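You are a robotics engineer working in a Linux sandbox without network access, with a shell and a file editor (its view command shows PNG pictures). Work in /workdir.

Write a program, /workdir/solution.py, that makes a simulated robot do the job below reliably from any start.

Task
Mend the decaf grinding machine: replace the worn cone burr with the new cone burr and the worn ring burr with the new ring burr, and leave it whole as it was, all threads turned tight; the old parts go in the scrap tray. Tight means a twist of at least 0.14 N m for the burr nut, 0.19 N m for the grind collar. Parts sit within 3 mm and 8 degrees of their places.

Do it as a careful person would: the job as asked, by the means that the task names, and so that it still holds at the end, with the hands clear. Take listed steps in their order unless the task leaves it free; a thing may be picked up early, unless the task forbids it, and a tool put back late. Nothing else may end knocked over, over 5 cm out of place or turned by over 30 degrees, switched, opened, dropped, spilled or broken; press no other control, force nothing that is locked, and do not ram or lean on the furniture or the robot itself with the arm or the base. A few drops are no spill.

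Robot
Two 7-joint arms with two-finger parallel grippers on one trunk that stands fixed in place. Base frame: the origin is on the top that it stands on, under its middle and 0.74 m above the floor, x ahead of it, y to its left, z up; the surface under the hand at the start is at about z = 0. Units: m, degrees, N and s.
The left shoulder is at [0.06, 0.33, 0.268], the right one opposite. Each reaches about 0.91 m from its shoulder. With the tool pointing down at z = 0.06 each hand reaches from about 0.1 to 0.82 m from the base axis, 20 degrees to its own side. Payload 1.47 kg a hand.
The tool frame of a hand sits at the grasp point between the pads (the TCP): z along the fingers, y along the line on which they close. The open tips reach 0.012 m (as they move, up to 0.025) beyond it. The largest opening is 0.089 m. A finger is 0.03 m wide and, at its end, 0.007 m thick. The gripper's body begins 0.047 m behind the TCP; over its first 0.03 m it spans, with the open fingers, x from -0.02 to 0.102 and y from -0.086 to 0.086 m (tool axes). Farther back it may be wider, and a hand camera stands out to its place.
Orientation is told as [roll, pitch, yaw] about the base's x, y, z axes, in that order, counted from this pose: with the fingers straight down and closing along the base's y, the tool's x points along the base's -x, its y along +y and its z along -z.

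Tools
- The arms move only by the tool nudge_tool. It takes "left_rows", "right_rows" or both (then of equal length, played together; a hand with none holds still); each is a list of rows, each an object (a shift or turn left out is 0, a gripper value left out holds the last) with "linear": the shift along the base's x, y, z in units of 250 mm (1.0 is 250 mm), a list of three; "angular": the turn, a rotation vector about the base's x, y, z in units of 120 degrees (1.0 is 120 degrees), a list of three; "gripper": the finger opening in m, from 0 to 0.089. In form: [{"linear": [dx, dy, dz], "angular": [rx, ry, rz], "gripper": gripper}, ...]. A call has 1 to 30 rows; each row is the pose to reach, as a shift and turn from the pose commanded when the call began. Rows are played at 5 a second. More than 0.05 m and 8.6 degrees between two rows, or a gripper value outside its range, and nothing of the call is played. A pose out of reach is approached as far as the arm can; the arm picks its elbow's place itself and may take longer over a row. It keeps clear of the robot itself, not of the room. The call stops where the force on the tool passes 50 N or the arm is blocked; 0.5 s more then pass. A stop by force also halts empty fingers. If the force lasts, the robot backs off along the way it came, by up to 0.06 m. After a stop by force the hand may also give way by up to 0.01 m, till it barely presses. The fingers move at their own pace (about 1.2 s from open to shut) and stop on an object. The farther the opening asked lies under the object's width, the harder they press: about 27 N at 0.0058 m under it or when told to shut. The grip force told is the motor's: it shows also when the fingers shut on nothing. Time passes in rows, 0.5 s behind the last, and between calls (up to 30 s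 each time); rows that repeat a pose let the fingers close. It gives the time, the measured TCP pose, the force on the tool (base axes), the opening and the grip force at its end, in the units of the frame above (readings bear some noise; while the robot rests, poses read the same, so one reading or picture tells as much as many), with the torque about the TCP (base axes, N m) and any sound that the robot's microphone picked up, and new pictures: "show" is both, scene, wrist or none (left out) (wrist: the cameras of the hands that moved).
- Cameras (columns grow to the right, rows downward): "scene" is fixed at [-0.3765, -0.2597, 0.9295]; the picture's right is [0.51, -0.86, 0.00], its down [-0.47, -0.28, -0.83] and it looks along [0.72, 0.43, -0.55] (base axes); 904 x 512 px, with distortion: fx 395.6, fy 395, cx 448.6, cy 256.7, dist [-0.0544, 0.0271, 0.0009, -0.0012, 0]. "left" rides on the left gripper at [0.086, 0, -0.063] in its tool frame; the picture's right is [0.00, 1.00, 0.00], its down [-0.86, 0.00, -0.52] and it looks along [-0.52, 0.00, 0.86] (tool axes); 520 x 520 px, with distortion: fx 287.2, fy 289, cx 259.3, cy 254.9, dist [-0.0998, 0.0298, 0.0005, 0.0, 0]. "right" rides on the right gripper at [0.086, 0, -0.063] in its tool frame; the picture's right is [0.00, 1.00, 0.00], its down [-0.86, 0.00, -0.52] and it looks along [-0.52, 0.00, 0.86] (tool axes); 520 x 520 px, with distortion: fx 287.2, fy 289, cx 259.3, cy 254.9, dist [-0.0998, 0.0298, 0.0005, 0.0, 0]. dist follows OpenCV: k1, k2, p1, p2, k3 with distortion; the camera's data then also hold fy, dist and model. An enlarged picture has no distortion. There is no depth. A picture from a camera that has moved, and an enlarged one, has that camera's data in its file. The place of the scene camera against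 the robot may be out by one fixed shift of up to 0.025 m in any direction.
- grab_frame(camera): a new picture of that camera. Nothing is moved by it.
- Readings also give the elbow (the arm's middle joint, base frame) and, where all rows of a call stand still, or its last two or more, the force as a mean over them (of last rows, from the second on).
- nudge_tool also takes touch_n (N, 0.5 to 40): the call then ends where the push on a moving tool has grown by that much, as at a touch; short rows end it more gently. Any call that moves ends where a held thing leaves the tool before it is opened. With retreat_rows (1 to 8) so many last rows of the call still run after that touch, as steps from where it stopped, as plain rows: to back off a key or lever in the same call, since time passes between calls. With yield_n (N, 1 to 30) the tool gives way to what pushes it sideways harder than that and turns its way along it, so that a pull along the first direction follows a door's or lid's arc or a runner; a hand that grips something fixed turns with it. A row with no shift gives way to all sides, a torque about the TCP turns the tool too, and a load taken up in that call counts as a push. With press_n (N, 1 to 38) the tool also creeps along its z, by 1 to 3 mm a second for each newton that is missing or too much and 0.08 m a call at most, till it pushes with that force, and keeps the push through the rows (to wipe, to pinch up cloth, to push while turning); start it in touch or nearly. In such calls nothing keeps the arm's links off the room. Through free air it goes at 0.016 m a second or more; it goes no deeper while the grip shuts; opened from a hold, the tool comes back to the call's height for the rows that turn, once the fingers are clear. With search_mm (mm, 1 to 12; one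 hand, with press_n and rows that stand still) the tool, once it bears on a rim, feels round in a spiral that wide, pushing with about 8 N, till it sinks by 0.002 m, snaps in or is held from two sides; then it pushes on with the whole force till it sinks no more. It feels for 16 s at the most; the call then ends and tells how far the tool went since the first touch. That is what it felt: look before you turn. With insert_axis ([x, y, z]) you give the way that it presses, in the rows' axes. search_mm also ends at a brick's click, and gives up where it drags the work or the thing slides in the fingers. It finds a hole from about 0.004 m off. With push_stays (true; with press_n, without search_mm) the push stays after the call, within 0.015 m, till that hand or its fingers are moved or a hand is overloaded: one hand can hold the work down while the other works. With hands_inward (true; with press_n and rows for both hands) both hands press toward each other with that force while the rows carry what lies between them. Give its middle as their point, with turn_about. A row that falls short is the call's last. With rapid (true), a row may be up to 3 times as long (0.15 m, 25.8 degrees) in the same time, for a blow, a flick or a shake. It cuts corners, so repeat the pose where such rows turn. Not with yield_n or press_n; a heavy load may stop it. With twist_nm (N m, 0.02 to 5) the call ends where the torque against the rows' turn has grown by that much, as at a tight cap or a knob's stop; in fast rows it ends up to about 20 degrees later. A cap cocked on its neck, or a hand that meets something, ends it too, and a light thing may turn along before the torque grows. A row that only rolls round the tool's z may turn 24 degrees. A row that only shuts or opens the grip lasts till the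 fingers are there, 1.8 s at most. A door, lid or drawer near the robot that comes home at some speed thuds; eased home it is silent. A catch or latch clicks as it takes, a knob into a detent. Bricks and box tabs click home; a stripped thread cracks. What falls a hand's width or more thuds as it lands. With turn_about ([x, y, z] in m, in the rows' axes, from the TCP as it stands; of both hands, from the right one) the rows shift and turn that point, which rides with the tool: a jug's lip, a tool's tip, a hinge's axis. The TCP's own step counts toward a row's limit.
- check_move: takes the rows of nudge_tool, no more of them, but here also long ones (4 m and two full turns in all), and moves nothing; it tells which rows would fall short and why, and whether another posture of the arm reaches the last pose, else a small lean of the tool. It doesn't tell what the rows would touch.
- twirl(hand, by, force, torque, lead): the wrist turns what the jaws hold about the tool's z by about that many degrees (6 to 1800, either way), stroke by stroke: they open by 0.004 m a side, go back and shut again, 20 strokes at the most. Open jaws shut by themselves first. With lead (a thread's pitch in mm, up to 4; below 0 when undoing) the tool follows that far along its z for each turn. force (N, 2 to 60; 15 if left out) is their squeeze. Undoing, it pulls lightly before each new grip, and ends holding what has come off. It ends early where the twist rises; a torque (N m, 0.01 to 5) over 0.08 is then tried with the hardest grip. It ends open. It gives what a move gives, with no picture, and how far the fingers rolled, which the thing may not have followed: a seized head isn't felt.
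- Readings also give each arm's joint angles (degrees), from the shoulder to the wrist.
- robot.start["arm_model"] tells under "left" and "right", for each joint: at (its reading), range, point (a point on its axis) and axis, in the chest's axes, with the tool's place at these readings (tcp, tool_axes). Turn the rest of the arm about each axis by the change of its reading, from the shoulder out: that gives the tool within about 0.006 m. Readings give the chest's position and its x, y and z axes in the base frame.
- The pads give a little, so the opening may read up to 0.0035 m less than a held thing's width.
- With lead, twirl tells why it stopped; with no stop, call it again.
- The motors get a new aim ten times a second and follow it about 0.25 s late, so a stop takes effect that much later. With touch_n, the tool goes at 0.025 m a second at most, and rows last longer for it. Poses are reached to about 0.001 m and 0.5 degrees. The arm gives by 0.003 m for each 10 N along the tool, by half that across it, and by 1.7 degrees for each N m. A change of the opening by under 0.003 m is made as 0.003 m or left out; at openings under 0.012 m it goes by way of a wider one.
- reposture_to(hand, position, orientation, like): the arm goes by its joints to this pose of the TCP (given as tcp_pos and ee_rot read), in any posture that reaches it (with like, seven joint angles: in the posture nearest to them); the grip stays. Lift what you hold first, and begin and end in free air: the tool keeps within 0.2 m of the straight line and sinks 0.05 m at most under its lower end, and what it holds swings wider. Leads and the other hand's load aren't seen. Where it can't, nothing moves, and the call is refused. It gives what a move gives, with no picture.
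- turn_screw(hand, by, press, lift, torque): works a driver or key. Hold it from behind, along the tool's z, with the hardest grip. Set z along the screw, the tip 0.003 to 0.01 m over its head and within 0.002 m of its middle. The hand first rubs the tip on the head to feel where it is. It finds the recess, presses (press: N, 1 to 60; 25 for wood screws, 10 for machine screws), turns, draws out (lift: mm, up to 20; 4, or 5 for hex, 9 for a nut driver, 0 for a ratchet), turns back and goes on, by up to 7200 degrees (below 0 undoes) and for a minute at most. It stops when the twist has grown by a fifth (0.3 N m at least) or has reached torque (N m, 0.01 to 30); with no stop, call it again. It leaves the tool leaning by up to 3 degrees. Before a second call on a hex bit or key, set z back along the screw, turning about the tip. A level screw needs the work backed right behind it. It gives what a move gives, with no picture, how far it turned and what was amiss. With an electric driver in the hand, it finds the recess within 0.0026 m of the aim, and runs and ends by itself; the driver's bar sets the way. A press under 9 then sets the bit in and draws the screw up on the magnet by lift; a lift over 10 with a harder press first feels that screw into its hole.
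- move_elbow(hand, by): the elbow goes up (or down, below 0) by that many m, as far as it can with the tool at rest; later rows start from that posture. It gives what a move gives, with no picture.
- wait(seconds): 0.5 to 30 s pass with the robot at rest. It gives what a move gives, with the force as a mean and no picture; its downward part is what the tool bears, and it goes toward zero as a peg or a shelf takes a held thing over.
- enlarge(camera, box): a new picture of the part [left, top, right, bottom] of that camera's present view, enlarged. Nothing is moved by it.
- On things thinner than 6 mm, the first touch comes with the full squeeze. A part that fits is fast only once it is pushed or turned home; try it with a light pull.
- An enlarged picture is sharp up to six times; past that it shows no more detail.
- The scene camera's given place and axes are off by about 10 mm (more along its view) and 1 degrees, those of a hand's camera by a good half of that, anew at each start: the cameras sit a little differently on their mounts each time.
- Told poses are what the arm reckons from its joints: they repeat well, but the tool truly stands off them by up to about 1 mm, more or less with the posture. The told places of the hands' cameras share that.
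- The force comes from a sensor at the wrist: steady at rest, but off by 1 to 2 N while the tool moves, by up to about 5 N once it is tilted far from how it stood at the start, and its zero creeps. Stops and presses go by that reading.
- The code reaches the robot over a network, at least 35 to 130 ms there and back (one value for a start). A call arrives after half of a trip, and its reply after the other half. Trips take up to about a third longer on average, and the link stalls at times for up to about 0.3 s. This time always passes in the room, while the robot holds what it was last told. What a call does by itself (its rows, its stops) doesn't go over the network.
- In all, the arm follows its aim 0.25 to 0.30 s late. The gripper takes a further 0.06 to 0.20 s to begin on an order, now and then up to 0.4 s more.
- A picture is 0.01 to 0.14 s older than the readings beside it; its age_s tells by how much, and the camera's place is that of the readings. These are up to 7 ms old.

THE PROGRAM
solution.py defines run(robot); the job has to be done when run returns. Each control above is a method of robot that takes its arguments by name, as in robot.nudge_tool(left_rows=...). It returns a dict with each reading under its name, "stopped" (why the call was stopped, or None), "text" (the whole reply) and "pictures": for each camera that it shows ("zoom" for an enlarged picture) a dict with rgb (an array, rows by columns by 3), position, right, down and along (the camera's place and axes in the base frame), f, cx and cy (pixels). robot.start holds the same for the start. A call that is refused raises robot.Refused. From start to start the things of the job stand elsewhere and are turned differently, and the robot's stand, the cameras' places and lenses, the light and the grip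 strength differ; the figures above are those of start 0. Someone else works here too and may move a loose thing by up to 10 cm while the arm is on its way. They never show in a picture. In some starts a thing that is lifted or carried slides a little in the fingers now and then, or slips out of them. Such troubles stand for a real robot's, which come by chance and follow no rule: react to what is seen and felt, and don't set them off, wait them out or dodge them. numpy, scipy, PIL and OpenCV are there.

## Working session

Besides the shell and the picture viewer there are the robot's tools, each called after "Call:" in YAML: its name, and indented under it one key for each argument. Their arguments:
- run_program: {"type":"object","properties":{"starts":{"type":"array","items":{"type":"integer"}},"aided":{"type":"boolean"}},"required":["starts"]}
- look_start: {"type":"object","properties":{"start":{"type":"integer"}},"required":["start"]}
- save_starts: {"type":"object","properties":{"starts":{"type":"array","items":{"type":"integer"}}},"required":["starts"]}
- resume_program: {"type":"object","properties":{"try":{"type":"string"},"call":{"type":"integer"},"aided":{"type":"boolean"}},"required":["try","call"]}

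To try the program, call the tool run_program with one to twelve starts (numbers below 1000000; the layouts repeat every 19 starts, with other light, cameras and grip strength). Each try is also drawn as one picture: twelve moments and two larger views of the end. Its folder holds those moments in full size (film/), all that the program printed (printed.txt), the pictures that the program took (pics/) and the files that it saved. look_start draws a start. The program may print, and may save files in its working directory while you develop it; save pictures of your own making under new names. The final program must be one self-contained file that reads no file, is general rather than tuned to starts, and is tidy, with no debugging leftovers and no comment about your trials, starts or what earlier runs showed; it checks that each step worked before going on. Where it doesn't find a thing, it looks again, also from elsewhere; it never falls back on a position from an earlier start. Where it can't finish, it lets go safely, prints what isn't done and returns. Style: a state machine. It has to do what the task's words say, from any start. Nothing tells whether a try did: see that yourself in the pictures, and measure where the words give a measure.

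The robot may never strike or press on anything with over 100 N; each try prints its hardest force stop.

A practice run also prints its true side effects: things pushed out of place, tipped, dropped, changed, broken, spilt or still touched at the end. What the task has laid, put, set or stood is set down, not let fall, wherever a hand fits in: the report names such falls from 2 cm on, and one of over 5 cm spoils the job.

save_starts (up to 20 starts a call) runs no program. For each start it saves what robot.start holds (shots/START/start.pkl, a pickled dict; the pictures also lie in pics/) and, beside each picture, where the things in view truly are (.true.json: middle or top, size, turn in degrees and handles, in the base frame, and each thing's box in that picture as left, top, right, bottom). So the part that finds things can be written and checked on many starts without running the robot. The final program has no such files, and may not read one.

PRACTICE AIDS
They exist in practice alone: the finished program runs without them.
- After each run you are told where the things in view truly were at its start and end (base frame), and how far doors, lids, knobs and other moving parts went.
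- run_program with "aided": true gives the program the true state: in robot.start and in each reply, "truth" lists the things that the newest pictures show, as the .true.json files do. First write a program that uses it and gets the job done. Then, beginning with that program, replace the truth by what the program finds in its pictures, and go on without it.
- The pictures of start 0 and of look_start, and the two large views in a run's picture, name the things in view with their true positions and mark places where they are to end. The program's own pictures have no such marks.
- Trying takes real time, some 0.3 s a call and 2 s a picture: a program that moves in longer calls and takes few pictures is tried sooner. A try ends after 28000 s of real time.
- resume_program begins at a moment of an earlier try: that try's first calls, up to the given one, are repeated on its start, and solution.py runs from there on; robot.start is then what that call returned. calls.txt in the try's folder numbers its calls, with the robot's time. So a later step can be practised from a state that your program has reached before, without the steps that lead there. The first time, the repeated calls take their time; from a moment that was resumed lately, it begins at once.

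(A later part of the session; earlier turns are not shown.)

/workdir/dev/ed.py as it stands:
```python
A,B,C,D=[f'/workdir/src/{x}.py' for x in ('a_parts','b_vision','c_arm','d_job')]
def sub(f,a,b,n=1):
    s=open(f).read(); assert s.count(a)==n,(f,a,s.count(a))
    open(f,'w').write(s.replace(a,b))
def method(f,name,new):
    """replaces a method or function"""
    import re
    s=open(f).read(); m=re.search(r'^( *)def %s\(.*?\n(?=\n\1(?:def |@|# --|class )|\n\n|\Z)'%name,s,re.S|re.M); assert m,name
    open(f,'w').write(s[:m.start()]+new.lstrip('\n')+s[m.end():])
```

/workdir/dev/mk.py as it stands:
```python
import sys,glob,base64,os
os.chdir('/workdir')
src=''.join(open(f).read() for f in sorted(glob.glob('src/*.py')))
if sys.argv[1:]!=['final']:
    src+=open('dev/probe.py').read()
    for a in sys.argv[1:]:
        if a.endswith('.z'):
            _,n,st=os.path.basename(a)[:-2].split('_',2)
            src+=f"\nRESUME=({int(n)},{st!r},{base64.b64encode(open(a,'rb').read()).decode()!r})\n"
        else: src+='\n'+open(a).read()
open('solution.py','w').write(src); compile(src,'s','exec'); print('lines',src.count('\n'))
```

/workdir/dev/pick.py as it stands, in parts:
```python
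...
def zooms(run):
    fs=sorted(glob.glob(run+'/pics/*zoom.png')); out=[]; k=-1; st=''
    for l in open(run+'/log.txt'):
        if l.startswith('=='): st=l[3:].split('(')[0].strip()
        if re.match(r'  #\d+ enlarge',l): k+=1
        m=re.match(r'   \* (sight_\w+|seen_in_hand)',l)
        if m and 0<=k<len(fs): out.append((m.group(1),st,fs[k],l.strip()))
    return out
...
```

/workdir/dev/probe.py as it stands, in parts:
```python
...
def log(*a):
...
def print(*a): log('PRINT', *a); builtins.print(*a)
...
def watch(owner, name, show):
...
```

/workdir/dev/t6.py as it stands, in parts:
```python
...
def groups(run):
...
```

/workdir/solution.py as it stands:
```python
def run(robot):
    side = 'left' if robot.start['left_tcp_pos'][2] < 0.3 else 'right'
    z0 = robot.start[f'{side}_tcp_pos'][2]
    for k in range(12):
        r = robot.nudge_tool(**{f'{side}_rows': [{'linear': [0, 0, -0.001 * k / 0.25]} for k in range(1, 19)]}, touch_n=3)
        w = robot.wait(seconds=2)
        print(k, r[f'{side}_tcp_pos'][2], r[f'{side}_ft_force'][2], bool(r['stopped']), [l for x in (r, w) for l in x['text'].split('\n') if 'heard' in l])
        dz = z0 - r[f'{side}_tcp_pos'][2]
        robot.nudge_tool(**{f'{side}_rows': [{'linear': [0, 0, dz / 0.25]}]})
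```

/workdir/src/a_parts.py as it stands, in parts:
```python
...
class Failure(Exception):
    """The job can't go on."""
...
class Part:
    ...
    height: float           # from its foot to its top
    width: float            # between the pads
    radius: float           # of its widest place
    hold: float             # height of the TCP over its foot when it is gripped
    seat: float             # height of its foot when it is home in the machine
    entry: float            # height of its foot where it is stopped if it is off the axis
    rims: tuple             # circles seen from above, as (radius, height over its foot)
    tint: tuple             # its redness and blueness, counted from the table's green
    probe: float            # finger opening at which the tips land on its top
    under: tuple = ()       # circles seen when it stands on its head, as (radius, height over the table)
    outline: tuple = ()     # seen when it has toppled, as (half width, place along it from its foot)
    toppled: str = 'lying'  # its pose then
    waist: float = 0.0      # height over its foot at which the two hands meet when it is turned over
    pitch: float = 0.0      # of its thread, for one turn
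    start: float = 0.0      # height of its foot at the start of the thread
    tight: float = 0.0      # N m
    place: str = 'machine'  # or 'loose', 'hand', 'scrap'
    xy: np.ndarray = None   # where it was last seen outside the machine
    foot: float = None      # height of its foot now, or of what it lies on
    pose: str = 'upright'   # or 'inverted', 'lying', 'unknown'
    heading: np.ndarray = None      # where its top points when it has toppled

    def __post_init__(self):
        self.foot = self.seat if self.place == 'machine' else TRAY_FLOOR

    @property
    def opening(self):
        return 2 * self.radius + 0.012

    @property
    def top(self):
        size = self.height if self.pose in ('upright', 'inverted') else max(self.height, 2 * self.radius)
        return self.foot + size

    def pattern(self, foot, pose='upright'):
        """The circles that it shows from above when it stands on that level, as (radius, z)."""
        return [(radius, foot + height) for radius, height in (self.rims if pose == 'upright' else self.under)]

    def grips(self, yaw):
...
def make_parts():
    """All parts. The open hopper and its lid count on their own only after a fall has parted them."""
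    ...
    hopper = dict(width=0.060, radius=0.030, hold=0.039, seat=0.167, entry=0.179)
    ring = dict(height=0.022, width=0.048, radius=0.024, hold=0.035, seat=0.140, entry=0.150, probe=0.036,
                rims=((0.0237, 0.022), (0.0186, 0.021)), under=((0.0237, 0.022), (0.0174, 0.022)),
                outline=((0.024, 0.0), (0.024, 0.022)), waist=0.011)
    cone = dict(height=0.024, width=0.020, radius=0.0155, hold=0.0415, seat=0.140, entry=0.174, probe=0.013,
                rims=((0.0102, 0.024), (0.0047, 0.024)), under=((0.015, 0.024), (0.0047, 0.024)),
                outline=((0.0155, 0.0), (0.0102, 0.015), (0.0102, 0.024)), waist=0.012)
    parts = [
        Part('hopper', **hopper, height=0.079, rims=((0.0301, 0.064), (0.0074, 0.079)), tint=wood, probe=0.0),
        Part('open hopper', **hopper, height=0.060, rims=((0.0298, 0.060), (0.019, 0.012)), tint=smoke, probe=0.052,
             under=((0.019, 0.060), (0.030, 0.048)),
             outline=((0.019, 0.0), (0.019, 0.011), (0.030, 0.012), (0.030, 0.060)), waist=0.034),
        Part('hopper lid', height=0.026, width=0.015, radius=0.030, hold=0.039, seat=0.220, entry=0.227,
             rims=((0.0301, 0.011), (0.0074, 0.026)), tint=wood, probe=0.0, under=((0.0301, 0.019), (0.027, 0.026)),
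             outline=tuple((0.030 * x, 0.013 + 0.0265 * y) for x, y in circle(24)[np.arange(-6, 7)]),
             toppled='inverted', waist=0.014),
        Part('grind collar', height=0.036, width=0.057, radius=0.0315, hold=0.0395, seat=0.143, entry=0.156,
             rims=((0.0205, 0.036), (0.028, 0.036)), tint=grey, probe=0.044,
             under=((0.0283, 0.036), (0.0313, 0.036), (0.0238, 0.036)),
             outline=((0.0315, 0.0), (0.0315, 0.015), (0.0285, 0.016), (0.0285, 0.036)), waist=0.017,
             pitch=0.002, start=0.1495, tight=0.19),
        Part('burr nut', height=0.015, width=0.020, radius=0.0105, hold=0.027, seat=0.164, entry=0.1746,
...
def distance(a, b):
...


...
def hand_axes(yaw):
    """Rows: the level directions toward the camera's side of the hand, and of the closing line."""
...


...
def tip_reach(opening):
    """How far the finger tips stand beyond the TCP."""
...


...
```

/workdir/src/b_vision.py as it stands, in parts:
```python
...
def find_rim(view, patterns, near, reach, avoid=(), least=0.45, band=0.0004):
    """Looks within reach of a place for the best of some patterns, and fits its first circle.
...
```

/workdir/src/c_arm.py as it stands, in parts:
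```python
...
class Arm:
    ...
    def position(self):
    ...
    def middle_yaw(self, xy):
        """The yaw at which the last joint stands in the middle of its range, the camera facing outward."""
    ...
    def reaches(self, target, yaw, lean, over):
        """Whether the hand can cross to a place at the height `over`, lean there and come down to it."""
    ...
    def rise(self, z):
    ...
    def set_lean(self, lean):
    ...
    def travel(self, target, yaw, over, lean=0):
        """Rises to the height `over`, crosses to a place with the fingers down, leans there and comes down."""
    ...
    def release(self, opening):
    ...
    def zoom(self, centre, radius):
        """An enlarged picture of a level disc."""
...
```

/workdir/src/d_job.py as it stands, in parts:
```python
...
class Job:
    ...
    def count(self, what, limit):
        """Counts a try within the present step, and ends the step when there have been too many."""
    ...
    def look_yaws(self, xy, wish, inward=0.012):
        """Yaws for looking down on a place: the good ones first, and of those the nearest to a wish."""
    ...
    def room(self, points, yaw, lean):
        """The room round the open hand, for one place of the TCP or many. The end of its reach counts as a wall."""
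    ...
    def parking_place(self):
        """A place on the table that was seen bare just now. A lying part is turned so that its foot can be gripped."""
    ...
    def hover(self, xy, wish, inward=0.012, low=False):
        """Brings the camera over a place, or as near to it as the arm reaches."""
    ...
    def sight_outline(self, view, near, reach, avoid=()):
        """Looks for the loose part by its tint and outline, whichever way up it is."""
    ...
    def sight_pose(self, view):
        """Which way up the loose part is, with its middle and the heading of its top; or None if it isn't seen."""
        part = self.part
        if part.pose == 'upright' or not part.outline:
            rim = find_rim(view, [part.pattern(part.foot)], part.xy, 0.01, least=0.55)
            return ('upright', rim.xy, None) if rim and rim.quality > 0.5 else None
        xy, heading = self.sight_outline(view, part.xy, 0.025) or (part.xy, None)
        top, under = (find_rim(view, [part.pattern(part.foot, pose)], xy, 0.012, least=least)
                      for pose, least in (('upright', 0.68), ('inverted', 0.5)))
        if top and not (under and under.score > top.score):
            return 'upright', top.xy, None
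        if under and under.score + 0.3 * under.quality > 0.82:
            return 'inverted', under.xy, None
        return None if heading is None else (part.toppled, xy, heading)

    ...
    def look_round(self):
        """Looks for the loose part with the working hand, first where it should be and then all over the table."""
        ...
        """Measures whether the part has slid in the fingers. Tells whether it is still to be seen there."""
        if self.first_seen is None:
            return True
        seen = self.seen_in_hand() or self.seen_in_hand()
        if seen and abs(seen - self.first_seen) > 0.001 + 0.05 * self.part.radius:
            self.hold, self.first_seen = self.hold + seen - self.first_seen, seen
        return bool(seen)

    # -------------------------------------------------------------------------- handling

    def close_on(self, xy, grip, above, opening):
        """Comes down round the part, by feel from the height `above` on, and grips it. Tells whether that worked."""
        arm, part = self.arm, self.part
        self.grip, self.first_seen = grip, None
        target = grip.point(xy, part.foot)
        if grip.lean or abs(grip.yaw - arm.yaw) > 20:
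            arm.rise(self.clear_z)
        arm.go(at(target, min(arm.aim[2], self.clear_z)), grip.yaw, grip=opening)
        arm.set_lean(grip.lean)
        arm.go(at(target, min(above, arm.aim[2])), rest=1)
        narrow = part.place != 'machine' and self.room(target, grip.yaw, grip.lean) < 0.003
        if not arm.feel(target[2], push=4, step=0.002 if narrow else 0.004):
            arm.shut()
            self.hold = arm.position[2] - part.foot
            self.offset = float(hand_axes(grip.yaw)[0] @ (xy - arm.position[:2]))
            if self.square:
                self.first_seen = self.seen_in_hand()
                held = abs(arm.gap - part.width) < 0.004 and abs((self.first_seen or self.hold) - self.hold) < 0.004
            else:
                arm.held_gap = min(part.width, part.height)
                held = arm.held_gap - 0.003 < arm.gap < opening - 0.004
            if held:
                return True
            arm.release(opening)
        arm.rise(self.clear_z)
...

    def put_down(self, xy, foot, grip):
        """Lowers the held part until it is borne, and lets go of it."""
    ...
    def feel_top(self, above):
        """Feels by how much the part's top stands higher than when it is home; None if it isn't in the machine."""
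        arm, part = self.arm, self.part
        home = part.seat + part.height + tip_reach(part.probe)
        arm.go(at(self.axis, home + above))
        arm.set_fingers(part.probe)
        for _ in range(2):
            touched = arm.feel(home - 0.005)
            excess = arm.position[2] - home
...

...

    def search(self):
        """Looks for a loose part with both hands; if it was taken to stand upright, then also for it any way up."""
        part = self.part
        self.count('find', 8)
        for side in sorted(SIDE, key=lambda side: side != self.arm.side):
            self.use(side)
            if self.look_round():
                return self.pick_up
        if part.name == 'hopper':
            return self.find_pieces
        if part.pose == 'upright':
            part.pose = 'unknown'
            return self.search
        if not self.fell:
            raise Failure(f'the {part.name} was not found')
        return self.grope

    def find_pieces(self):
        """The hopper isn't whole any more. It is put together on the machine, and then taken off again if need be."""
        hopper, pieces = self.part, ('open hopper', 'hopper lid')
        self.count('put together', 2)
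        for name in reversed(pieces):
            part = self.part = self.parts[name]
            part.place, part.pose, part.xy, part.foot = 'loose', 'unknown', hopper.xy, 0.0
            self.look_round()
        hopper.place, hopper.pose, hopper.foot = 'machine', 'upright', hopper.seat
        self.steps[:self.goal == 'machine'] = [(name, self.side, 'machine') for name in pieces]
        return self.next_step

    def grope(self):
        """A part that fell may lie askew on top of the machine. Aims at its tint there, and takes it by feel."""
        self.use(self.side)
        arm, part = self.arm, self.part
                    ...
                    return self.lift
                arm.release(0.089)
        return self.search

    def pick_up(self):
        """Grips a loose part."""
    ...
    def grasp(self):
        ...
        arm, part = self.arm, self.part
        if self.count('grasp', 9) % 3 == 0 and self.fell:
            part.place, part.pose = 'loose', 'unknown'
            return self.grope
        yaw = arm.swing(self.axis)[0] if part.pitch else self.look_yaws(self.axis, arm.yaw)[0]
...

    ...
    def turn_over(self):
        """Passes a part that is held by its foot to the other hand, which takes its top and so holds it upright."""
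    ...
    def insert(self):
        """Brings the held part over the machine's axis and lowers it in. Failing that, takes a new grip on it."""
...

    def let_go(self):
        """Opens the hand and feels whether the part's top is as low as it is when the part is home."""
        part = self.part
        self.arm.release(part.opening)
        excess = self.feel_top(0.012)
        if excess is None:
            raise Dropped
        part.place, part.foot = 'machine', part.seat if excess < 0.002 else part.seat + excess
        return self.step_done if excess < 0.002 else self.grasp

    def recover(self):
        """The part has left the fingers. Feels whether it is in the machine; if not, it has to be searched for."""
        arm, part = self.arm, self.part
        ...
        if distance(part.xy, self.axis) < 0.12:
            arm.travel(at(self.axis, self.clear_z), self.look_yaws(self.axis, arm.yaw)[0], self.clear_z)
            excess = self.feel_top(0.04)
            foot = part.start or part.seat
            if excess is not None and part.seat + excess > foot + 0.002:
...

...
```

Call:
resume_program:
  try: "040_start33"
  call: 404

```text
start 33: the program ran to its end; ended at 719 s after 36 calls; force stops 0; side effects: none; picture: runs/046_start33/film.png
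truly, at the start (base frame, m): decaf grinder middle [0.2, 0.039, 0.087], turned -140.0 degrees; new cone burr middle [0.253, 0.36, 0.018], turned -90.0 degrees; new ring burr middle [0.253, 0.292, 0.017], turned -90.0 degrees; dose hopper middle [0.214, 0.022, 0.197], turned -140.0 degrees; hopper lid middle [0.214, 0.022, 0.233], turned -140.0 degrees; catch cup middle [0.171, 0.073, 0.042], turned -140.0 degrees; grind collar middle [0.214, 0.022, 0.161], turned -140.0 degrees; burr scrap tray top [0.255, -0.323, 0.006], turned -91.0 degrees; burr change leaflet middle [0.523, -0.245, 0.293], turned -92.0 degrees; cupping bowl middle [0.73, 0.17, 0.191], turned -90.0 degrees; cupping bowl middle [0.73, 0.065, 0.191], turned -90.0 degrees; spares tray middle [0.253, 0.322, 0.008], turned -90.0 degrees; bench brush middle [0.7, -0.23, 0.167], turned -82.0 degrees; cupping bowl middle [0.73, -0.04, 0.191], turned -90.0 degrees
truly, at the end (base frame, m): decaf grinder middle [0.2, 0.039, 0.087], turned -140.0 degrees; new cone burr middle [0.214, 0.022, 0.152], turned -92.0 degrees; new ring burr middle [0.214, 0.022, 0.151], turned -114.0 degrees; dose hopper middle [0.253, -0.151, 0.03], turned 127.0 degrees; hopper lid middle [0.252, -0.151, 0.066], turned 128.0 degrees; catch cup middle [0.171, 0.073, 0.042], turned -140.0 degrees; grind collar middle [0.264, 0.171, 0.018], turned 145.0 degrees; worn cone burr middle [0.254, -0.288, 0.018], turned 172.0 degrees; worn ring burr middle [0.258, -0.349, 0.017], turned -147.0 degrees; burr scrap tray top [0.255, -0.323, 0.006], turned -91.0 degrees; spares tray middle [0.253, 0.322, 0.008], turned -90.0 degrees; scrap tray middle [0.255, -0.323, 0.013], turned -91.0 degrees; burr change leaflet middle [0.523,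 -0.245, 0.293], turned -92.0 degrees; red napkin middle [0.214, -0.583, 0.018], its own corners [[0.147, -0.499, 0.005], [0.126, -0.66, 0.005], [0.306, -0.643, 0.005], [0.274, -0.499, 0.005]], 33% lying open; linen basket middle [0.216, -0.585, 0.018], turned -90.0 degrees
0 0.1864 0.3 True []
1 0.1864 0.1 True []
2 0.1864 1.1 True []
3 0.1863 0.3 True []
4 0.1865 1.1 True []
5 0.1864 0.9 True []
6 0.1866 0.9 True []
7 0.1863 0.6 True []
8 0.1864 0.9 True []
9 0.1863 1.0 True []
10 0.1863 0.6 True []
11 0.1864 0.6 True []
```

```bash
cd /workdir && python3 - <<'E'
import sys; sys.path.insert(0,'dev')
from ed import *
sub(A,"""    probe: float            # finger opening at which the tips land on its top
""","""    probe: float = None     # finger opening at which the tips land on its top; without one, the top is looked at
""")
sub(A,"tint=wood, probe=0.0),","tint=wood),")
sub(A,"tint=smoke, probe=0.052,","tint=smoke,")
sub(A,"tint=wood, probe=0.0, under","tint=wood, under")
sub(D,'''    # -------------------------------------------------------------------------- handling
''','''    def sight_top(self):
        """Sees by how much the part's top stands higher than when it is home; None if it isn't in the machine."""
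        radius, z = self.part.pattern(self.part.seat)[0]
        self.hover(self.axis, self.arm.yaw)
        view = self.arm.zoom(at(self.axis, z), radius + 0.015)
        rim = find_rim(view, [[(radius, z + up)] for up in np.arange(0, 0.015, 0.002)], self.axis, 0.004)
        if not rim or rim.quality < 0.4:
            return None
        excess = view.position[2] - (view.position[2] - rim.z) * radius / rim.radius - z
        return excess if excess > -0.003 else None

    # -------------------------------------------------------------------------- handling
''')
sub(D,"""        home = part.seat + part.height + tip_reach(part.probe)
        arm.go(at(self.axis, home + above))
""","""        home = part.seat + part.height + tip_reach(part.probe)
        if distance(arm.aim, self.axis) > 0.005:
            arm.travel(at(self.axis, self.clear_z), self.look_yaws(self.axis, arm.yaw)[0], self.clear_z)
        arm.go(at(self.axis, home + above))
""")
method(D,'let_go','''
    def let_go(self):
        """Opens the hand and checks whether the part's top is as low as it is when the part is home."""
        part = self.part
        self.arm.release(part.opening)
        part.place = 'machine'
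        excess = self.sight_top() if part.probe is None else self.feel_top(0.012)
        if excess is None:
            raise Dropped
        part.foot = part.seat if excess < 0.002 else part.seat + excess
        return self.step_done if excess < 0.002 else self.grasp
''')
sub(D,"""            arm.travel(at(self.axis, self.clear_z), self.look_yaws(self.axis, arm.yaw)[0], self.clear_z)
            excess = self.feel_top(0.04)
""","""            arm.rise(self.clear_z)
            excess = self.sight_top() if part.probe is None else self.feel_top(0.04)
""")
sub(D,"Feels whether it is in the machine; if not","Checks whether it is in the machine; if not")
E
cat >> dev/probe.py <<'E'
watch(Job, 'sight_top', lambda o, j: o)
E
sed -n '/def recover/,/def back_off/p' src/d_job.py; ls runs/040_start43/*.z | xargs -n1 basename | tr '\n' ' '; grep '^==' runs/040_start43/log.txt | cut -c1-70 | grep -E 'set_down|insert'
```

```text
    def recover(self):
        """The part has left the fingers. Checks whether it is in the machine; if not, it has to be searched for."""
        arm, part = self.arm, self.part
        print(f'The {part.name} has slipped out of the fingers.')
        part.place, part.pose, part.xy, part.foot, part.heading = 'loose', 'unknown', arm.position[:2], 0.0, None
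        arm.release(part.opening)
        self.count('keep hold of', 5)
        if distance(part.xy, self.axis) < 0.12:
            arm.rise(self.clear_z)
            excess = self.sight_top() if part.probe is None else self.feel_top(0.04)
            foot = part.start or part.seat
            if excess is not None and part.seat + excess > foot + 0.002:
                return self.grope
            if excess is not None:
                part.place, part.pose, part.foot = 'machine', 'upright', foot
        return self.fetch

    def back_off(self):
snap_060_grasp.z snap_068_loosen.z snap_071_set_down.z snap_085_grasp.z snap_093_loosen.z snap_114_set_down.z snap_128_grasp.z snap_136_loosen.z snap_139_set_down.z snap_154_grasp.z snap_163_loosen.z snap_203_set_down.z snap_217_grasp.z snap_225_loosen.z snap_228_set_down.z snap_245_pick_up.z snap_256_insert.z snap_271_pick_up.z snap_282_insert.z snap_290_screw.z snap_337_pick_up.z snap_349_insert.z snap_363_pick_up.z snap_374_insert.z snap_382_screw.z snap_413_pick_up.z snap_425_insert.z == set_down hopper (after call 71, 95s)
== set_down grind collar (after call 114, 163s)
== set_down worn ring burr (after call 139, 194s)
== set_down burr nut (after call 203, 310s)
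== set_down worn cone burr (after call 228, 346s)
== insert new cone burr (after call 256, 388s)
== insert burr nut (after call 282, 431s)
== insert new ring burr (after call 349, 567s)
== insert grind collar (after call 374, 606s)
== insert hopper (after call 425, 701s)
```

```bash
cd /workdir && python3 - <<'E'
import sys; sys.path.insert(0,'dev')
from ed import *
sub(A,"""    heading: np.ndarray = None      # where its top points when it has toppled
""","""    heading: np.ndarray = None      # where its top points when it has toppled
    fell: bool = False      # whether it has ever slipped out of the fingers
""")
sub(D,'''    @property
    def fell(self):
        """Whether the part has slipped out of the fingers in this step."""
        return self.tries['keep hold of', self.steps[0]] > 0

''','')
method(D,'search','''
    def search(self):
        """Looks for a loose part with both hands; if it was taken to stand upright, then also for it any way up."""
        part = self.part
        self.count('find', 8)
        for side in sorted(SIDE, key=lambda side: side != self.arm.side):
            self.use(side)
            if self.look_round():
                return self.pick_up
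        if part.pose == 'upright':
            part.pose = 'unknown'
            return self.search
        if not part.fell:
            raise Failure(f'the {part.name} was not found')
        return self.grope
''')
method(D,'find_pieces','''
    def find_pieces(self):
        """The hopper isn't whole any more. It is put together on the machine, and then taken off again if need be."""
        hopper, steps = self.part, []
        self.count('put together', 2)
        for name in ('hopper lid', 'open hopper'):
            part = self.part = self.parts[name]
            if name == 'hopper lid' or self.sight_top() is None:
                part.lose(hopper.xy)
                self.look_round()
                steps.insert(0, (name, self.side, 'machine'))
        hopper.place, hopper.pose, hopper.foot = 'machine', 'upright', hopper.seat
        self.steps[:self.goal == 'machine'] = steps
        return self.next_step
''')
sub(A,'''    def pattern(self, foot, pose='upright'):''','''    def lose(self, xy):
        """Notes that it fell at about that place."""
        self.place, self.pose, self.xy, self.foot, self.heading, self.fell = 'loose', 'unknown', xy, 0.0, None, True

    def pattern(self, foot, pose='upright'):''')
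sub(D,"""        part.place, part.pose, part.xy, part.foot, part.heading = 'loose', 'unknown', arm.position[:2], 0.0, None
""","""        part.lose(arm.position[:2])
""")
sub(D,"""% 3 == 0 and self.fell:
            part.place, part.pose = 'loose', 'unknown'
""","""% 3 == 0 and part.fell:
            part.lose(self.axis)
""")
sub(D,"""                arm.release(0.089)
        return self.search
""","""                arm.release(0.089)
        part.foot = 0.0
        return self.find_pieces if part.name == 'hopper' else self.search
""")
E
cat > dev/x_top.py <<'E'
TRIALS = []
def EXPERIMENT(j):
    for n in ('hopper', 'open hopper', 'hopper lid'): j.parts[n].probe = None
    fresh = make_parts()
    for n, p in j.parts.items():
        for k in ('rims', 'under', 'outline', 'tint', 'waist', 'hold', 'width'): setattr(p, k, getattr(fresh[n], k))
    j.steps = []
    return j.next_step
PENDING = {}
_ns = Job.next_step
def _ns2(j):
    if not j.steps and TRIALS:
        name, side, mode = TRIALS.pop(0)
        log('TRIAL', name, mode)
        j.steps = [(name, side, 'loose')]; j.tries.clear(); PENDING.clear(); PENDING[name] = mode
        if name == 'burr nut' and mode == 'invert': j.parts[name].hold = 0.033
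    return _ns(j)
Job.next_step = _ns2
_sd = Job.set_down
def _sd2(j):
    mode = PENDING.pop(j.part.name, None); arm, part = j.arm, j.part
    part.hold = make_parts()[part.name].hold
    if not mode: return _sd(j)
    if mode == 'invert':
        keep = part.waist
        part.pose, part.waist = 'inverted', part.height - (j.hold - tip_reach(arm.gap) - 0.001)
        j.turn_over(); part.waist = keep; part.pose = 'unknown'
        j.put_down(*j.parking_place())
    else:
        xy, _, grip = j.parking_place()
        if mode == 'lay':
            yaw = arm.middle_yaw(xy) + 180 if False else grip.yaw
            for yaw in grip.yaw + np.array([0, 30, -30, 60, -60, 90, -90, 120, -120, 150, -150]):
                p = at(xy + (j.hold - part.height / 2) * hand_axes(yaw)[0] * -1, 0.075)
                if j.room(p, yaw, 70) > 0 and arm.reaches(p, yaw, 70, j.clear_z): break
            else: log('no lay pose'); return _sd(j)
            arm.travel(p, yaw, j.clear_z, 70)
        else:
            arm.travel(at(xy, mode + j.hold), grip.yaw, j.clear_z, 25)
        arm.release(min(arm.gap + 0.02, 0.089)); arm.rise(j.clear_z); arm.set_lean(0)
    log('INJECT', part.name, mode)
    raise Dropped
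_sd2.__name__ = 'set_down'; Job.set_down = _sd2
E
echo "TRIALS += [('burr nut','right','invert'),('grind collar','right','invert'),('new ring burr','left','invert'),('new cone burr','left','invert')]" > tmp/t.py
python3 dev/mk.py runs/040_start43/snap_245_pick_up.z dev/x_top.py tmp/t.py
```

```text
lines 1698
```

Call:
resume_program:
  try: "040_start43"
  call: 245
  aided: true

```text
start 43: the program ran to its end; ended at 1621 s after 1072 calls; force stops 0; side effects: none; picture: runs/047_start43/film.png
truly, at the start (base frame, m): decaf grinder middle [0.249, -0.013, 0.087], turned -103.0 degrees; new cone burr middle [0.301, 0.308, 0.018], turned -90.0 degrees; new ring burr middle [0.301, 0.24, 0.017], turned -90.0 degrees; dose hopper middle [0.271, -0.017, 0.197], turned -103.0 degrees; hopper lid middle [0.271, -0.017, 0.233], turned -103.0 degrees; catch cup middle [0.206, -0.003, 0.042], turned -103.0 degrees; grind collar middle [0.271, -0.017, 0.161], turned -103.0 degrees; burr scrap tray top [0.302, -0.333, 0.006], turned -124.0 degrees; burr change leaflet middle [0.599, -0.283, 0.293], turned -90.0 degrees; spares tray middle [0.301, 0.27, 0.008], turned -90.0 degrees
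truly, at the end (base frame, m): decaf grinder middle [0.244, -0.009, 0.087], turned -100.0 degrees; new cone burr middle [0.154, -0.14, 0.012], turned -179.0 degrees; new ring burr middle [0.179, 0.147, 0.011], turned 18.0 degrees; dose hopper middle [0.24, -0.176, 0.03], turned -177.0 degrees; hopper lid middle [0.24, -0.176, 0.066], turned -177.0 degrees; catch cup middle [0.2, 0.003, 0.042], turned -99.0 degrees; burr nut middle [0.239, -0.463, 0.008], turned 152.0 degrees; grind collar middle [0.312, 0.112, 0.018], turned -173.0 degrees; worn cone burr middle [0.331, -0.309, 0.018], turned 83.0 degrees; worn ring burr middle [0.292, -0.353, 0.017], turned 53.0 degrees; burr scrap tray top [0.302, -0.333, 0.006], turned -124.0 degrees; orange t-shirt middle [0.313, 0.504, 0.036], its own corners (two of the hem, then the upper outer ends) [[0.258, 0.422, 0.006], [0.249, 0.588, 0.013], [0.286, 0.555, 0.015], [0.309, 0.473, 0.005]], the middle of its top edge [0.322, 0.564, 0.009], 19% lying open; laundry basket middle [0.306, 0.498, 0.023], turned -90.0 degrees; red napkin middle [0.264, -0.633, 0.018], its own corners [[0.197, -0.549, 0.005], [0.176, -0.71, 0.005], [0.356, -0.693, 0.005], [0.324, -0.549, 0.005]], 33% lying open; linen basket middle [0.266, -0.635, 0.018], turned -90.0 degrees; burr change leaflet middle [0.599, -0.283, 0.293], turned -90.0 degrees
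The burr nut has slipped out of the fingers.
The grind collar has slipped out of the fingers.
The new ring burr has slipped out of the fingers.
The new cone burr has slipped out of the fingers.
Stopped: could not get back the new cone burr.
Not done: take the new cone burr off
```

```bash
cd /workdir && python3 dev/sum.py 047
```

```text
##### 047_start43

  INJECT burr nut invert recover@282 search@283 [T inverted tilt 180] pick_up@290 (l foot yaw 252 lean 0 ahead 0 room 32) lift@295 turn_over@296 set_down@310 [T upright tilt 0] pick_up@323 (r square yaw -92 lean 0 ahead 0 room 31) [T upright tilt 0] lift@332 turn_over@334 
  INJECT grind collar invert recover@360 search@361 [T inverted tilt 180] pick_up@368 (l foot yaw 265 lean 0 ahead 0 room 32) lift@373 turn_over@374 set_down@388 [T upright tilt 0] pick_up@402 (l square yaw 90 lean 0 ahead 0 room 12) [T upright tilt 0] lift@412 turn_over@414 
  INJECT new ring burr invert recover@440 search@441 [T inverted tilt 180] pick_up@449 (r foot yaw -146 lean 0 ahead 0 room 23) lift@454 turn_over@455 set_down@469 [T upright tilt 0] pick_up@482 (l square yaw 91 lean 0 ahead 0 room 19) [T upright tilt 0] lift@491 turn_over@493 
  INJECT new cone burr invert recover@518 search@519 [F unknown tilt 180 at 154.0,-140.0,12.0] [F unknown tilt 180 at 154.0,-140.0,12.0] [F unknown tilt 180 at 154.0,-140.0,12.0] grope@681 search@721 [F unknown tilt 180 at 154.0,-140.0,12.0] [F unknown tilt 180 at 154.0,-140.0,12.0] [F unknown tilt 180 at 154.0,-140.0,12.0] [F unknown tilt 180 at 154.0,-140.0,12.0] [F unknown tilt 180 at 154.0,-140.0,12.0] grope@892 search@933 [F unknown tilt 180 at 154.0,-140.0,12.0] [F unknown tilt 180 at 154.0,-140.0,12.0] [F unknown tilt 180 at 154.0,-140.0,12.0] grope@1099 search@1140 [F unknown tilt 180 at 154.0,-140.0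,12.0] [F unknown tilt 180 at 154.0,-140.0,12.0] [F unknown tilt 180 at 154.0,-140.0,12.0] [F unknown tilt 180 at 154.0,-140.0,12.0] [F unknown tilt 180 at 154.0,-140.0,12.0] grope@1313 !! Failure could not get back the new cone burr give_up@1314 finish@1315 
  END 1621.5 [('new cone burr', 'left', 'loose')]
```

```bash
cd /workdir; L=runs/047_start43/log.txt; grep -n -B8 -m2 'sight_part False' $L | cut -c1-170; grep -E 'stopped|TOUCH' $L | cut -c1-200 | head -30; python3 dev/pick.py 047 'sight_part' 260 5
```

```text
399-   * find_rim 154.1,-139.7 z=24 r=10.28 q=0.53 s=0.45
400-   * find_outline ('156.7,-139.8', None)
401-  #524 check_move r 
402-  #525 922s mv r  p=237.9,-150.8,249.5 r=0.0,0.1,-4.9 F=0.1,-0.1,-0.2 Tz=0.01 g=41.5 J=48,-46,-2,151,-2,75,-128 
403-  #526 enlarge r 
404-   * find_outline ('154.7,-139.3', None)
405-   * find_rim None
406-   * find_rim 154.5,-139.1 z=24 r=14.95 q=0.39 s=0.59
407:   * sight_part False 156.7,-139.8 foot 0.0 unknown [true 154.0,-140.0,12.0 tilt 180]
408-  #527 check_move r 
409-  #528 923s mv r  p=234.2,-149.3,249.7 r=0.0,-0.1,-4.4 F=-0.3,0.1,0.1 Tz=0.01 g=41.5 J=48,-46,-2,151,-1,75,-128 
410-  #529 enlarge r 
411-   * find_outline ('154.1,-139.7', None)
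412-   * find_rim None
413-   * find_rim 154.1,-139.7 z=24 r=14.98 q=0.34 s=0.61
414:   * sight_part False 154.1,-139.7 foot 0.0 unknown [true 154.0,-140.0,12.0 tilt 180]
  #280 440s mv l {'touch_n': 2} p=204.5,136.0,34.4 r=0.1,0.1,-105.0 F=0.7,0.5,0.1 Tz=0.0 g=20.9 J=20,-23,45,173,35,28,105 stopped in row 29 (left hand): TOUCH
  #318 514s mv r {'touch_n': 2} p=239.2,-464.3,32.7 r=0.0,-0.2,-105.5 F=0.0,0.5,0.4 Tz=0.01 g=20.4 J=-3,-29,-49,176,-44,32,-83 stopped in row 30 (right hand): TOUCH
  #358 592s mv l {'touch_n': 2} p=311.9,111.9,43.5 r=0.1,0.2,-90.3 F=0.5,0.4,0.0 Tz=0.0 g=61.9 J=31,-3,10,157,1,26,130 stopped in row 8 (left hand): TOUCH
  #396 670s mv r {'touch_n': 2} p=312.0,112.2,42.2 r=0.1,-0.1,-89.9 F=-0.2,0.0,0.1 Tz=0.01 g=57.6 J=32,27,29,119,-20,39,-16 stopped in row 30 (right hand): TOUCH
  #438 752s mv r {'touch_n': 2} p=180.1,147.0,37.7 r=0.0,0.0,-120.0 F=-0.3,0.2,-0.2 Tz=0.0 g=47.5 J=32,30,45,122,-33,41,39 stopped in row 7 (right hand): TOUCH
  #477 835s mv l {'touch_n': 2} p=180.1,148.3,38.0 r=-0.4,0.0,-134.8 F=0.4,-0.3,-0.6 Tz=-0.01 g=47.3 J=69,-27,-19,179,-18,29,113 stopped in row 30 (left hand): TOUCH
  #516 914s mv r {'touch_n': 2} p=155.6,-139.5,36.3 r=0.0,0.0,-0.1 F=0.2,0.2,0.3 Tz=0.01 g=30.7 J=56,-28,11,180,11,28,-123 stopped in row 30 (right hand): TOUCH
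```

View /workdir/tmp/a.png

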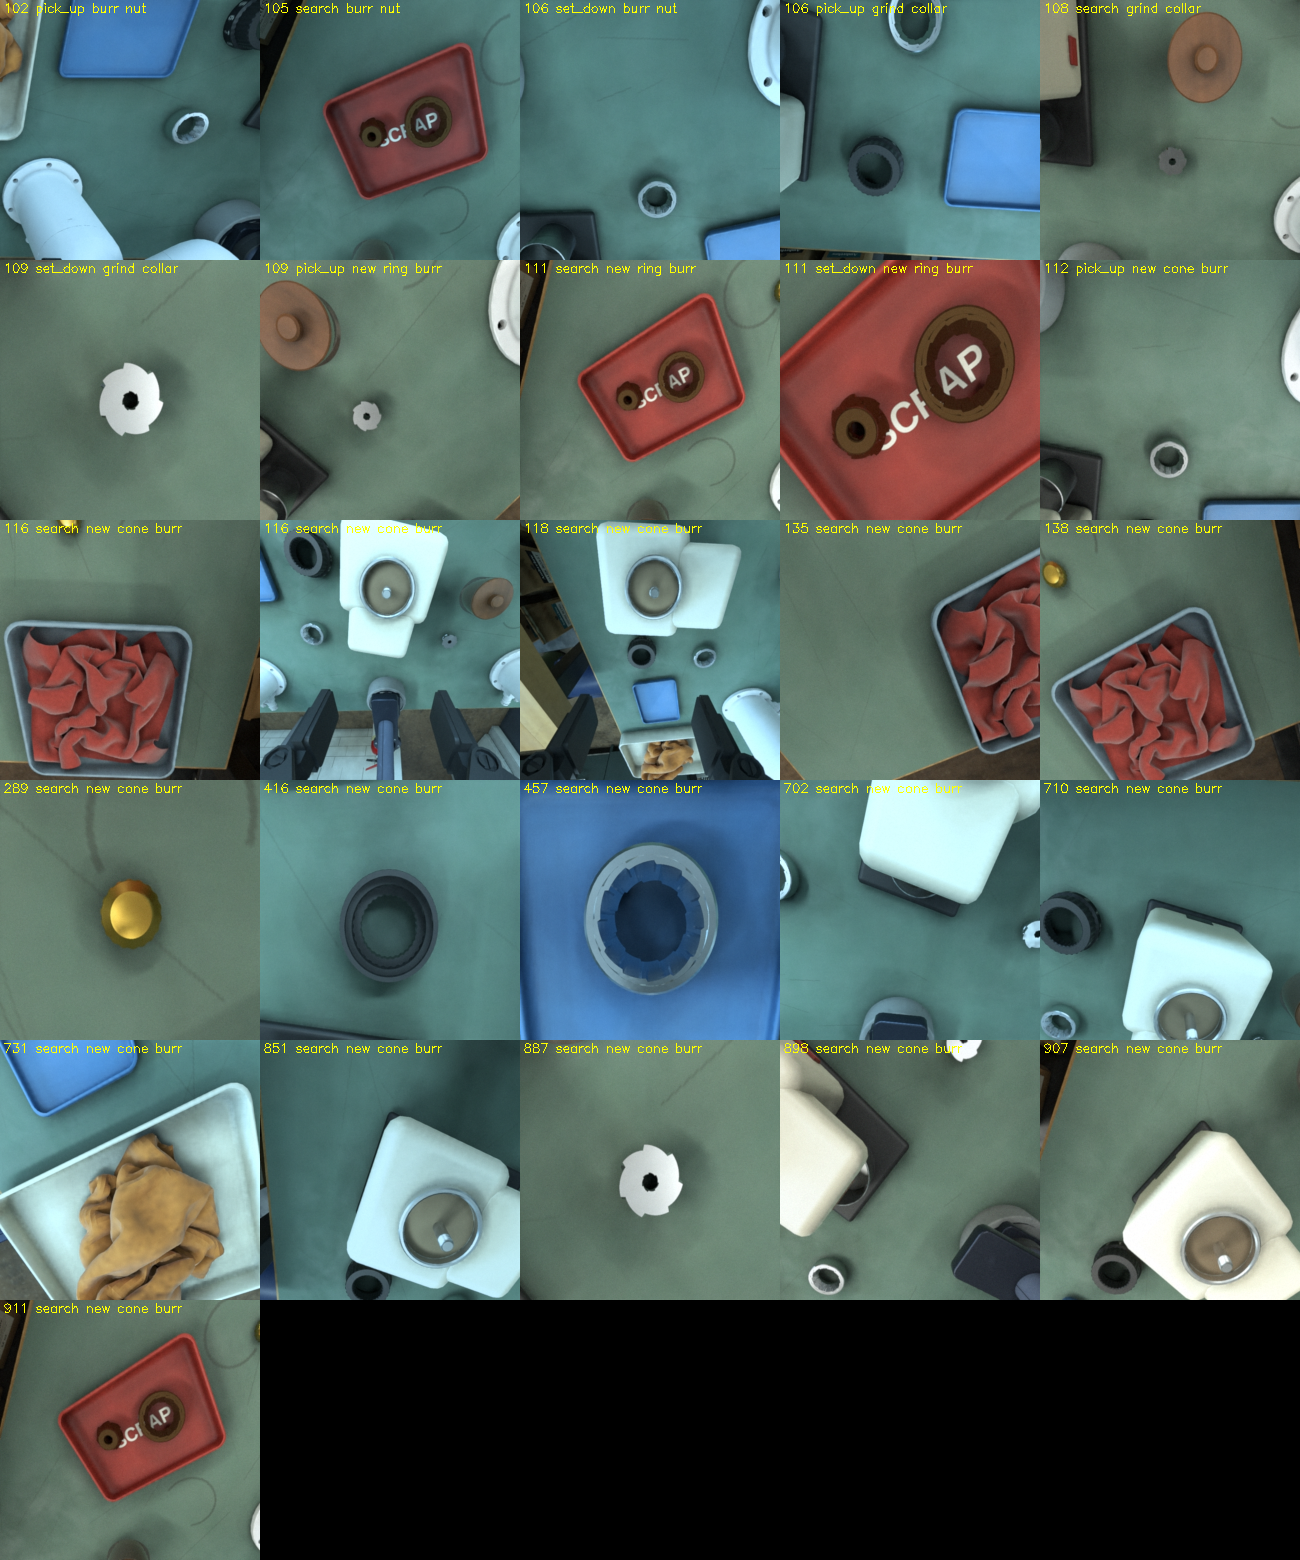

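```bash
cd /workdir && python3 - <<'E'
import sys,re; sys.path.insert(0,'dev')
from ed import *
sub(D,"""        xy, heading = self.sight_outline(view, part.xy, 0.025) or (part.xy, None)
""","""        outline = self.sight_outline(view, part.xy, 0.025)
        xy, heading = outline or (part.xy, None)
""")
sub(D,"""        if under and under.score + 0.3 * under.quality > 0.82:
""","""        if under and (under.score + 0.3 * under.quality > 0.82 or outline and heading is None):
""")
sub('dev/pick.py',"sorted(glob.glob(run+'/pics/*zoom.png'))","sorted(glob.glob(run+'/pics/*zoom.png'),key=lambda f:int(f.split('/')[-1].split('_')[0]))")
st=''
for l in open('runs/047_start43/log.txt'):
    if l.startswith('=='): st=l.strip()[:40]
    m=re.search(r'F=(\S+),(\S+),(\S+)',l)
    if m and max(abs(float(x)) for x in m.groups())>3.5: print(st,l[:150].rstrip())
E
grep -B4 -E 'sight_part True.*(inverted|upright)' runs/047_start43/log.txt | grep -E 'find_rim|sight_part|outline' | cut -c1-120 | head -50; grep -n 'sight_machine\|axis' runs/047_start43/log.txt | head -3
```

```text
== turn_over burr nut (after call 257, 3   #260 397s mv r  p=309.5,-100.1,359.7 r=-90.3,-0.2,-180.0 F=-4.0,1.1,0.6 Tz=-0.59 g=20.9 J=-7,-38,2,162,88,96,-34
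== turn_over burr nut (after call 257, 3   #261 399s mv r  p=309.4,-26.5,360.4 r=-90.2,-0.1,-180.0 F=-4.1,1.1,0.5 Tz=-0.63 g=20.9 J=1,-37,13,161,103,85,-34
== turn_over burr nut (after call 257, 3   #267 411s mv r  p=309.6,-26.3,360.1 r=-90.2,-0.2,-180.0 F=-4.1,1.3,1.2 Tz=-0.63 g=32.4 J=1,-37,13,161,103,85,-34
== turn_over burr nut (after call 257, 3   #268 412s mv r  p=309.2,-116.4,359.8 r=-90.2,-0.1,179.9 F=-4.1,1.0,0.8 Tz=-0.61 g=32.4 J=-9,-38,-1,162,84,98,-35
== turn_over burr nut (after call 296, 4   #302 473s mv r  p=309.0,-100.4,359.9 r=-89.8,-0.5,-179.6 F=-4.0,1.0,0.9 Tz=-0.6 g=32.4 J=-3,-38,-2,162,86,93,-34
== turn_over burr nut (after call 296, 4   #303 474s mv r  p=309.2,-45.4,359.7 r=-90.1,-0.4,-179.6 F=-3.7,1.2,1.1 Tz=-0.57 g=32.4 J=2,-37,7,162,98,86,-34
== turn_over burr nut (after call 296, 4   #304 477s mv r {'touch_n': 3} p=308.9,-25.9,359.1 r=-90.2,-0.4,-179.7 F=-3.9,1.1,1.0 Tz=-0.58 g=32.4 J=4,-36,10,161,102,84,-35
== turn_over burr nut (after call 296, 4   #305 479s mv r  p=308.9,-26.0,359.3 r=-90.3,-0.4,-179.7 F=-4.1,0.9,1.9 Tz=-0.58 g=20.4 J=4,-36,10,161,102,84,-35
== turn_over grind collar (after call 33   #337 544s mv r  p=309.8,-99.9,359.3 r=-90.0,0.0,180.0 F=-4.1,0.9,-1.0 Tz=-0.61 g=56.9 J=22,-41,-21,163,81,78,-33
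== turn_over grind collar (after call 33   #338 545s mv r  p=309.6,-22.7,359.9 r=-89.9,0.0,180.0 F=-4.0,0.9,-0.9 Tz=-0.61 g=56.9 J=30,-36,-10,160,98,69,-37
== turn_over grind collar (after call 33   #344 561s mv r  p=310.0,-23.9,360.8 r=-90.2,0.0,180.0 F=-4.1,1.0,0.8 Tz=-0.63 g=74.4 J=30,-36,-10,160,98,69,-37
== turn_over grind collar (after call 33   #345 562s mv r  p=309.9,-112.5,359.6 r=-90.1,0.1,180.0 F=-3.9,1.2,0.8 Tz=-0.6 g=74.4 J=20,-42,-23,162,78,80,-33
== turn_over grind collar (after call 37   #380 631s mv r  p=309.9,-100.4,360.3 r=-89.9,0.4,-179.7 F=-4.1,1.0,0.7 Tz=-0.62 g=74.4 J=24,-42,-23,162,80,77,-33
== turn_over grind collar (after call 37   #381 632s mv r  p=309.3,-51.8,359.2 r=-89.8,0.3,-179.6 F=-3.8,1.0,0.7 Tz=-0.58 g=74.4 J=29,-39,-16,162,91,71,-36
== turn_over grind collar (after call 37   #382 635s mv r {'touch_n': 3} p=310.5,-23.2,359.4 r=-89.8,0.3,-179.6 F=-4.0,0.8,0.9 Tz=-0.6 g=74.4 J=32,-36,-12,160,97,68,-38
== turn_over new ring burr (after call 4   #420 712s mv r  p=310.4,-101.1,359.2 r=-89.9,0.1,-179.8 F=-4.2,1.0,0.5 Tz=-0.63 g=60.0 J=13,-39,-15,162,83,84,-34
== turn_over new ring burr (after call 4   #421 713s mv r  p=309.5,-45.7,359.2 r=-89.8,0.1,-179.7 F=-4.1,1.1,0.6 Tz=-0.62 g=60.0 J=18,-37,-6,161,95,77,-35
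== turn_over new ring burr (after call 4   #422 716s mv r {'touch_n': 3} p=309.9,-25.0,359.0 r=-89.8,0.1,-179.8 F=-4.0,1.1,0.6 Tz=-0.61 g=60.0 J=20,-35,-3,160,99,74,-36
== turn_over new ring burr (after call 4   #423 718s mv r  p=310.0,-25.0,359.2 r=-89.9,0.2,-179.8 F=-4.0,1.3,0.7 Tz=-0.59 g=47.5 J=20,-35,-3,160,99,74,-36
== turn_over new ring burr (after call 4   #458 788s mv r  p=310.5,-99.8,358.6 r=-90.2,0.2,-179.8 F=-4.0,1.0,-0.7 Tz=-0.61 g=47.5 J=8,-38,-11,162,84,87,-34
== turn_over new ring burr (after call 4   #459 790s mv r  p=310.0,-24.1,359.1 r=-90.0,0.2,-179.8 F=-4.1,0.6,-0.6 Tz=-0.62 g=47.5 J=16,-35,1,160,100,77,-36
== turn_over new ring burr (after call 4   #465 803s mv r  p=310.2,-23.4,358.9 r=-90.1,0.2,-179.9 F=-4.1,0.6,0.7 Tz=-0.62 g=60.0 J=16,-35,1,160,100,77,-36
== turn_over new ring burr (after call 4   #466 805s mv r  p=309.9,-114.0,359.2 r=-90.1,0.2,180.0 F=-4.0,0.9,0.5 Tz=-0.61 g=60.0 J=6,-38,-12,162,82,89,-34
== turn_over new cone burr (after call 4   #499 873s mv r  p=309.8,-99.9,359.8 r=-89.9,-0.1,-179.8 F=-3.8,0.9,0.9 Tz=-0.57 g=42.7 J=11,-39,-13,162,83,85,-34
== turn_over new cone burr (after call 4   #500 875s mv r  p=309.8,-52.1,360.0 r=-89.9,-0.1,-179.8 F=-3.9,1.1,0.9 Tz=-0.58 g=42.7 J=16,-38,-6,162,94,78,-35
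== turn_over new cone burr (after call 4   #501 878s mv r {'touch_n': 3} p=310.0,-26.7,359.9 r=-89.9,-0.1,-179.8 F=-3.9,0.8,0.7 Tz=-0.59 g=42.7 J=19,-36,-2,160,99,75,-36
== turn_over new cone burr (after call 4   #502 880s mv r  p=310.1,-26.1,359.5 r=-89.8,-0.1,-179.8 F=-3.9,0.2,0.9 Tz=-0.56 g=30.7 J=19,-36,-2,160,99,75,-36
== grope new cone burr (after call 681,    #699 1065s mv l  p=267.8,-13.7,178.8 r=-0.7,0.1,50.8 F=8.5,-7.1,-0.3 Tz=0.01 g=7.9 J=33,-11,25,136,6,53,-75
== grope new cone burr (after call 681,    #719 1100s mv l  p=262.3,-12.1,178.4 r=-0.4,0.5,126.7 F=12.5,4.3,-0.2 Tz=0.02 g=7.9 J=23,-13,36,137,9,54,-1
== grope new cone burr (after call 892,    #911 1254s mv l  p=268.3,-14.0,177.6 r=-0.2,0.2,37.9 F=5.7,-7.0,-0.7 Tz=-0.02 g=7.9 J=-15,-28,68,134,30,60,-107
== grope new cone burr (after call 892,    #921 1274s mv l  p=261.6,-14.5,178.4 r=0.5,0.4,-168.9 F=4.2,-7.8,-0.4 Tz=-0.07 g=7.9 J=-30,-60,72,132,57,82,27
== grope new cone burr (after call 892,    #931 1292s mv l  p=265.8,-8.2,177.8 r=-0.4,0.2,102.0 F=12.4,2.3,-0.6 Tz=0.05 g=7.9 J=-19,-37,70,135,38,65,-50
== grope new cone burr (after call 1099,   #1118 1457s mv l  p=260.9,-14.2,181.7 r=-1.3,0.1,80.2 F=15.5,-2.6,2.8 Tz=-0.04 g=7.9 J=-27,-54,72,133,52,77,-81
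== grope new cone burr (after call 1099,   #1128 1474s mv l  p=259.0,-17.1,180.1 r=-0.9,-0.4,34.9 F=10.3,-8.7,-0.6 Tz=-0.17 g=7.7 J=-21,-42,72,134,43,68,-118
== grope new cone burr (after call 1099,   #1139 1495s mv l  p=241.4,-14.0,176.4 r=0.0,-0.3,124.8 F=-6.0,-3.7,-3.2 Tz=-0.12 g=72.0 J=-27,-61,71,133,57,83,-38
   * find_rim 240.9,-464.2 z=15 r=7.05 q=0.93 s=0.94
   * sight_part True 240.9,-464.2 foot 0.0 upright [true 240.0,-464.0,8.0 tilt 0]
   * find_outline ('203.9,134.6', None)
   * find_rim None
   * find_rim 204.2,135.0 z=15 r=9.96 q=1.00 s=0.89
   * sight_part True 204.2,135.0 foot 0.0 inverted [true 204.0,134.0,8.0 tilt 180]
   * find_outline ('239.5,-463.5', None)
   * find_rim 239.7,-463.3 z=15 r=7.05 q=0.94 s=0.94
   * find_rim 237.0,-462.3 z=15 r=9.88 q=0.53 s=0.51
   * sight_part True 239.7,-463.3 foot 0.0 upright [true 239.0,-463.0,8.0 tilt 0]
   * find_rim 311.7,111.6 z=36 r=20.38 q=0.93 s=0.88
   * sight_part True 311.7,111.6 foot 0.0 upright [true 311.0,111.0,18.0 tilt 0]
   * find_outline ('311.1,110.2', None)
   * find_rim None
   * find_rim 311.7,110.8 z=36 r=28.48 q=1.00 s=0.87
   * sight_part True 311.7,110.8 foot 0.0 inverted [true 312.0,110.0,18.0 tilt 180]
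   * find_outline ('311.0,112.0', None)
   * find_rim 312.3,111.9 z=36 r=20.36 q=0.85 s=0.87
   * find_rim None
   * sight_part True 312.3,111.9 foot 0.0 upright [true 312.0,112.0,18.0 tilt 0]
   * find_rim 300.4,240.3 z=28 r=23.78 q=1.00 s=0.89
   * sight_part True 300.4,240.3 foot 0.006 upright [true 301.0,240.0,17.0 tilt 0]
   * find_outline ('181.9,149.7', None)
   * find_rim None
   * find_rim 181.5,149.3 z=22 r=23.77 q=0.82 s=0.87
   * sight_part True 181.5,149.3 foot 0.0 inverted [true 181.0,149.0,11.0 tilt 180]
   * find_outline ('179.0,147.5', None)
   * find_rim 178.7,147.9 z=22 r=23.43 q=0.59 s=0.89
   * find_rim 178.7,147.5 z=22 r=23.80 q=0.77 s=0.64
   * sight_part True 178.7,147.9 foot 0.0 upright [true 179.0,147.0,11.0 tilt 0]
   * find_rim 300.7,308.5 z=30 r=10.27 q=0.72 s=0.88
   * sight_part True 300.7,308.5 foot 0.006 upright [true 301.0,308.0,18.0 tilt 0]
```

```bash
cd /workdir && python3 dev/mk.py final && rm -rf tmp/src_v5 && cp -r src tmp/src_v5 && cp solution.py tmp/final_v5.py && awk 'length>120' solution.py | wc -l
```

```text
lines 1546
0
```

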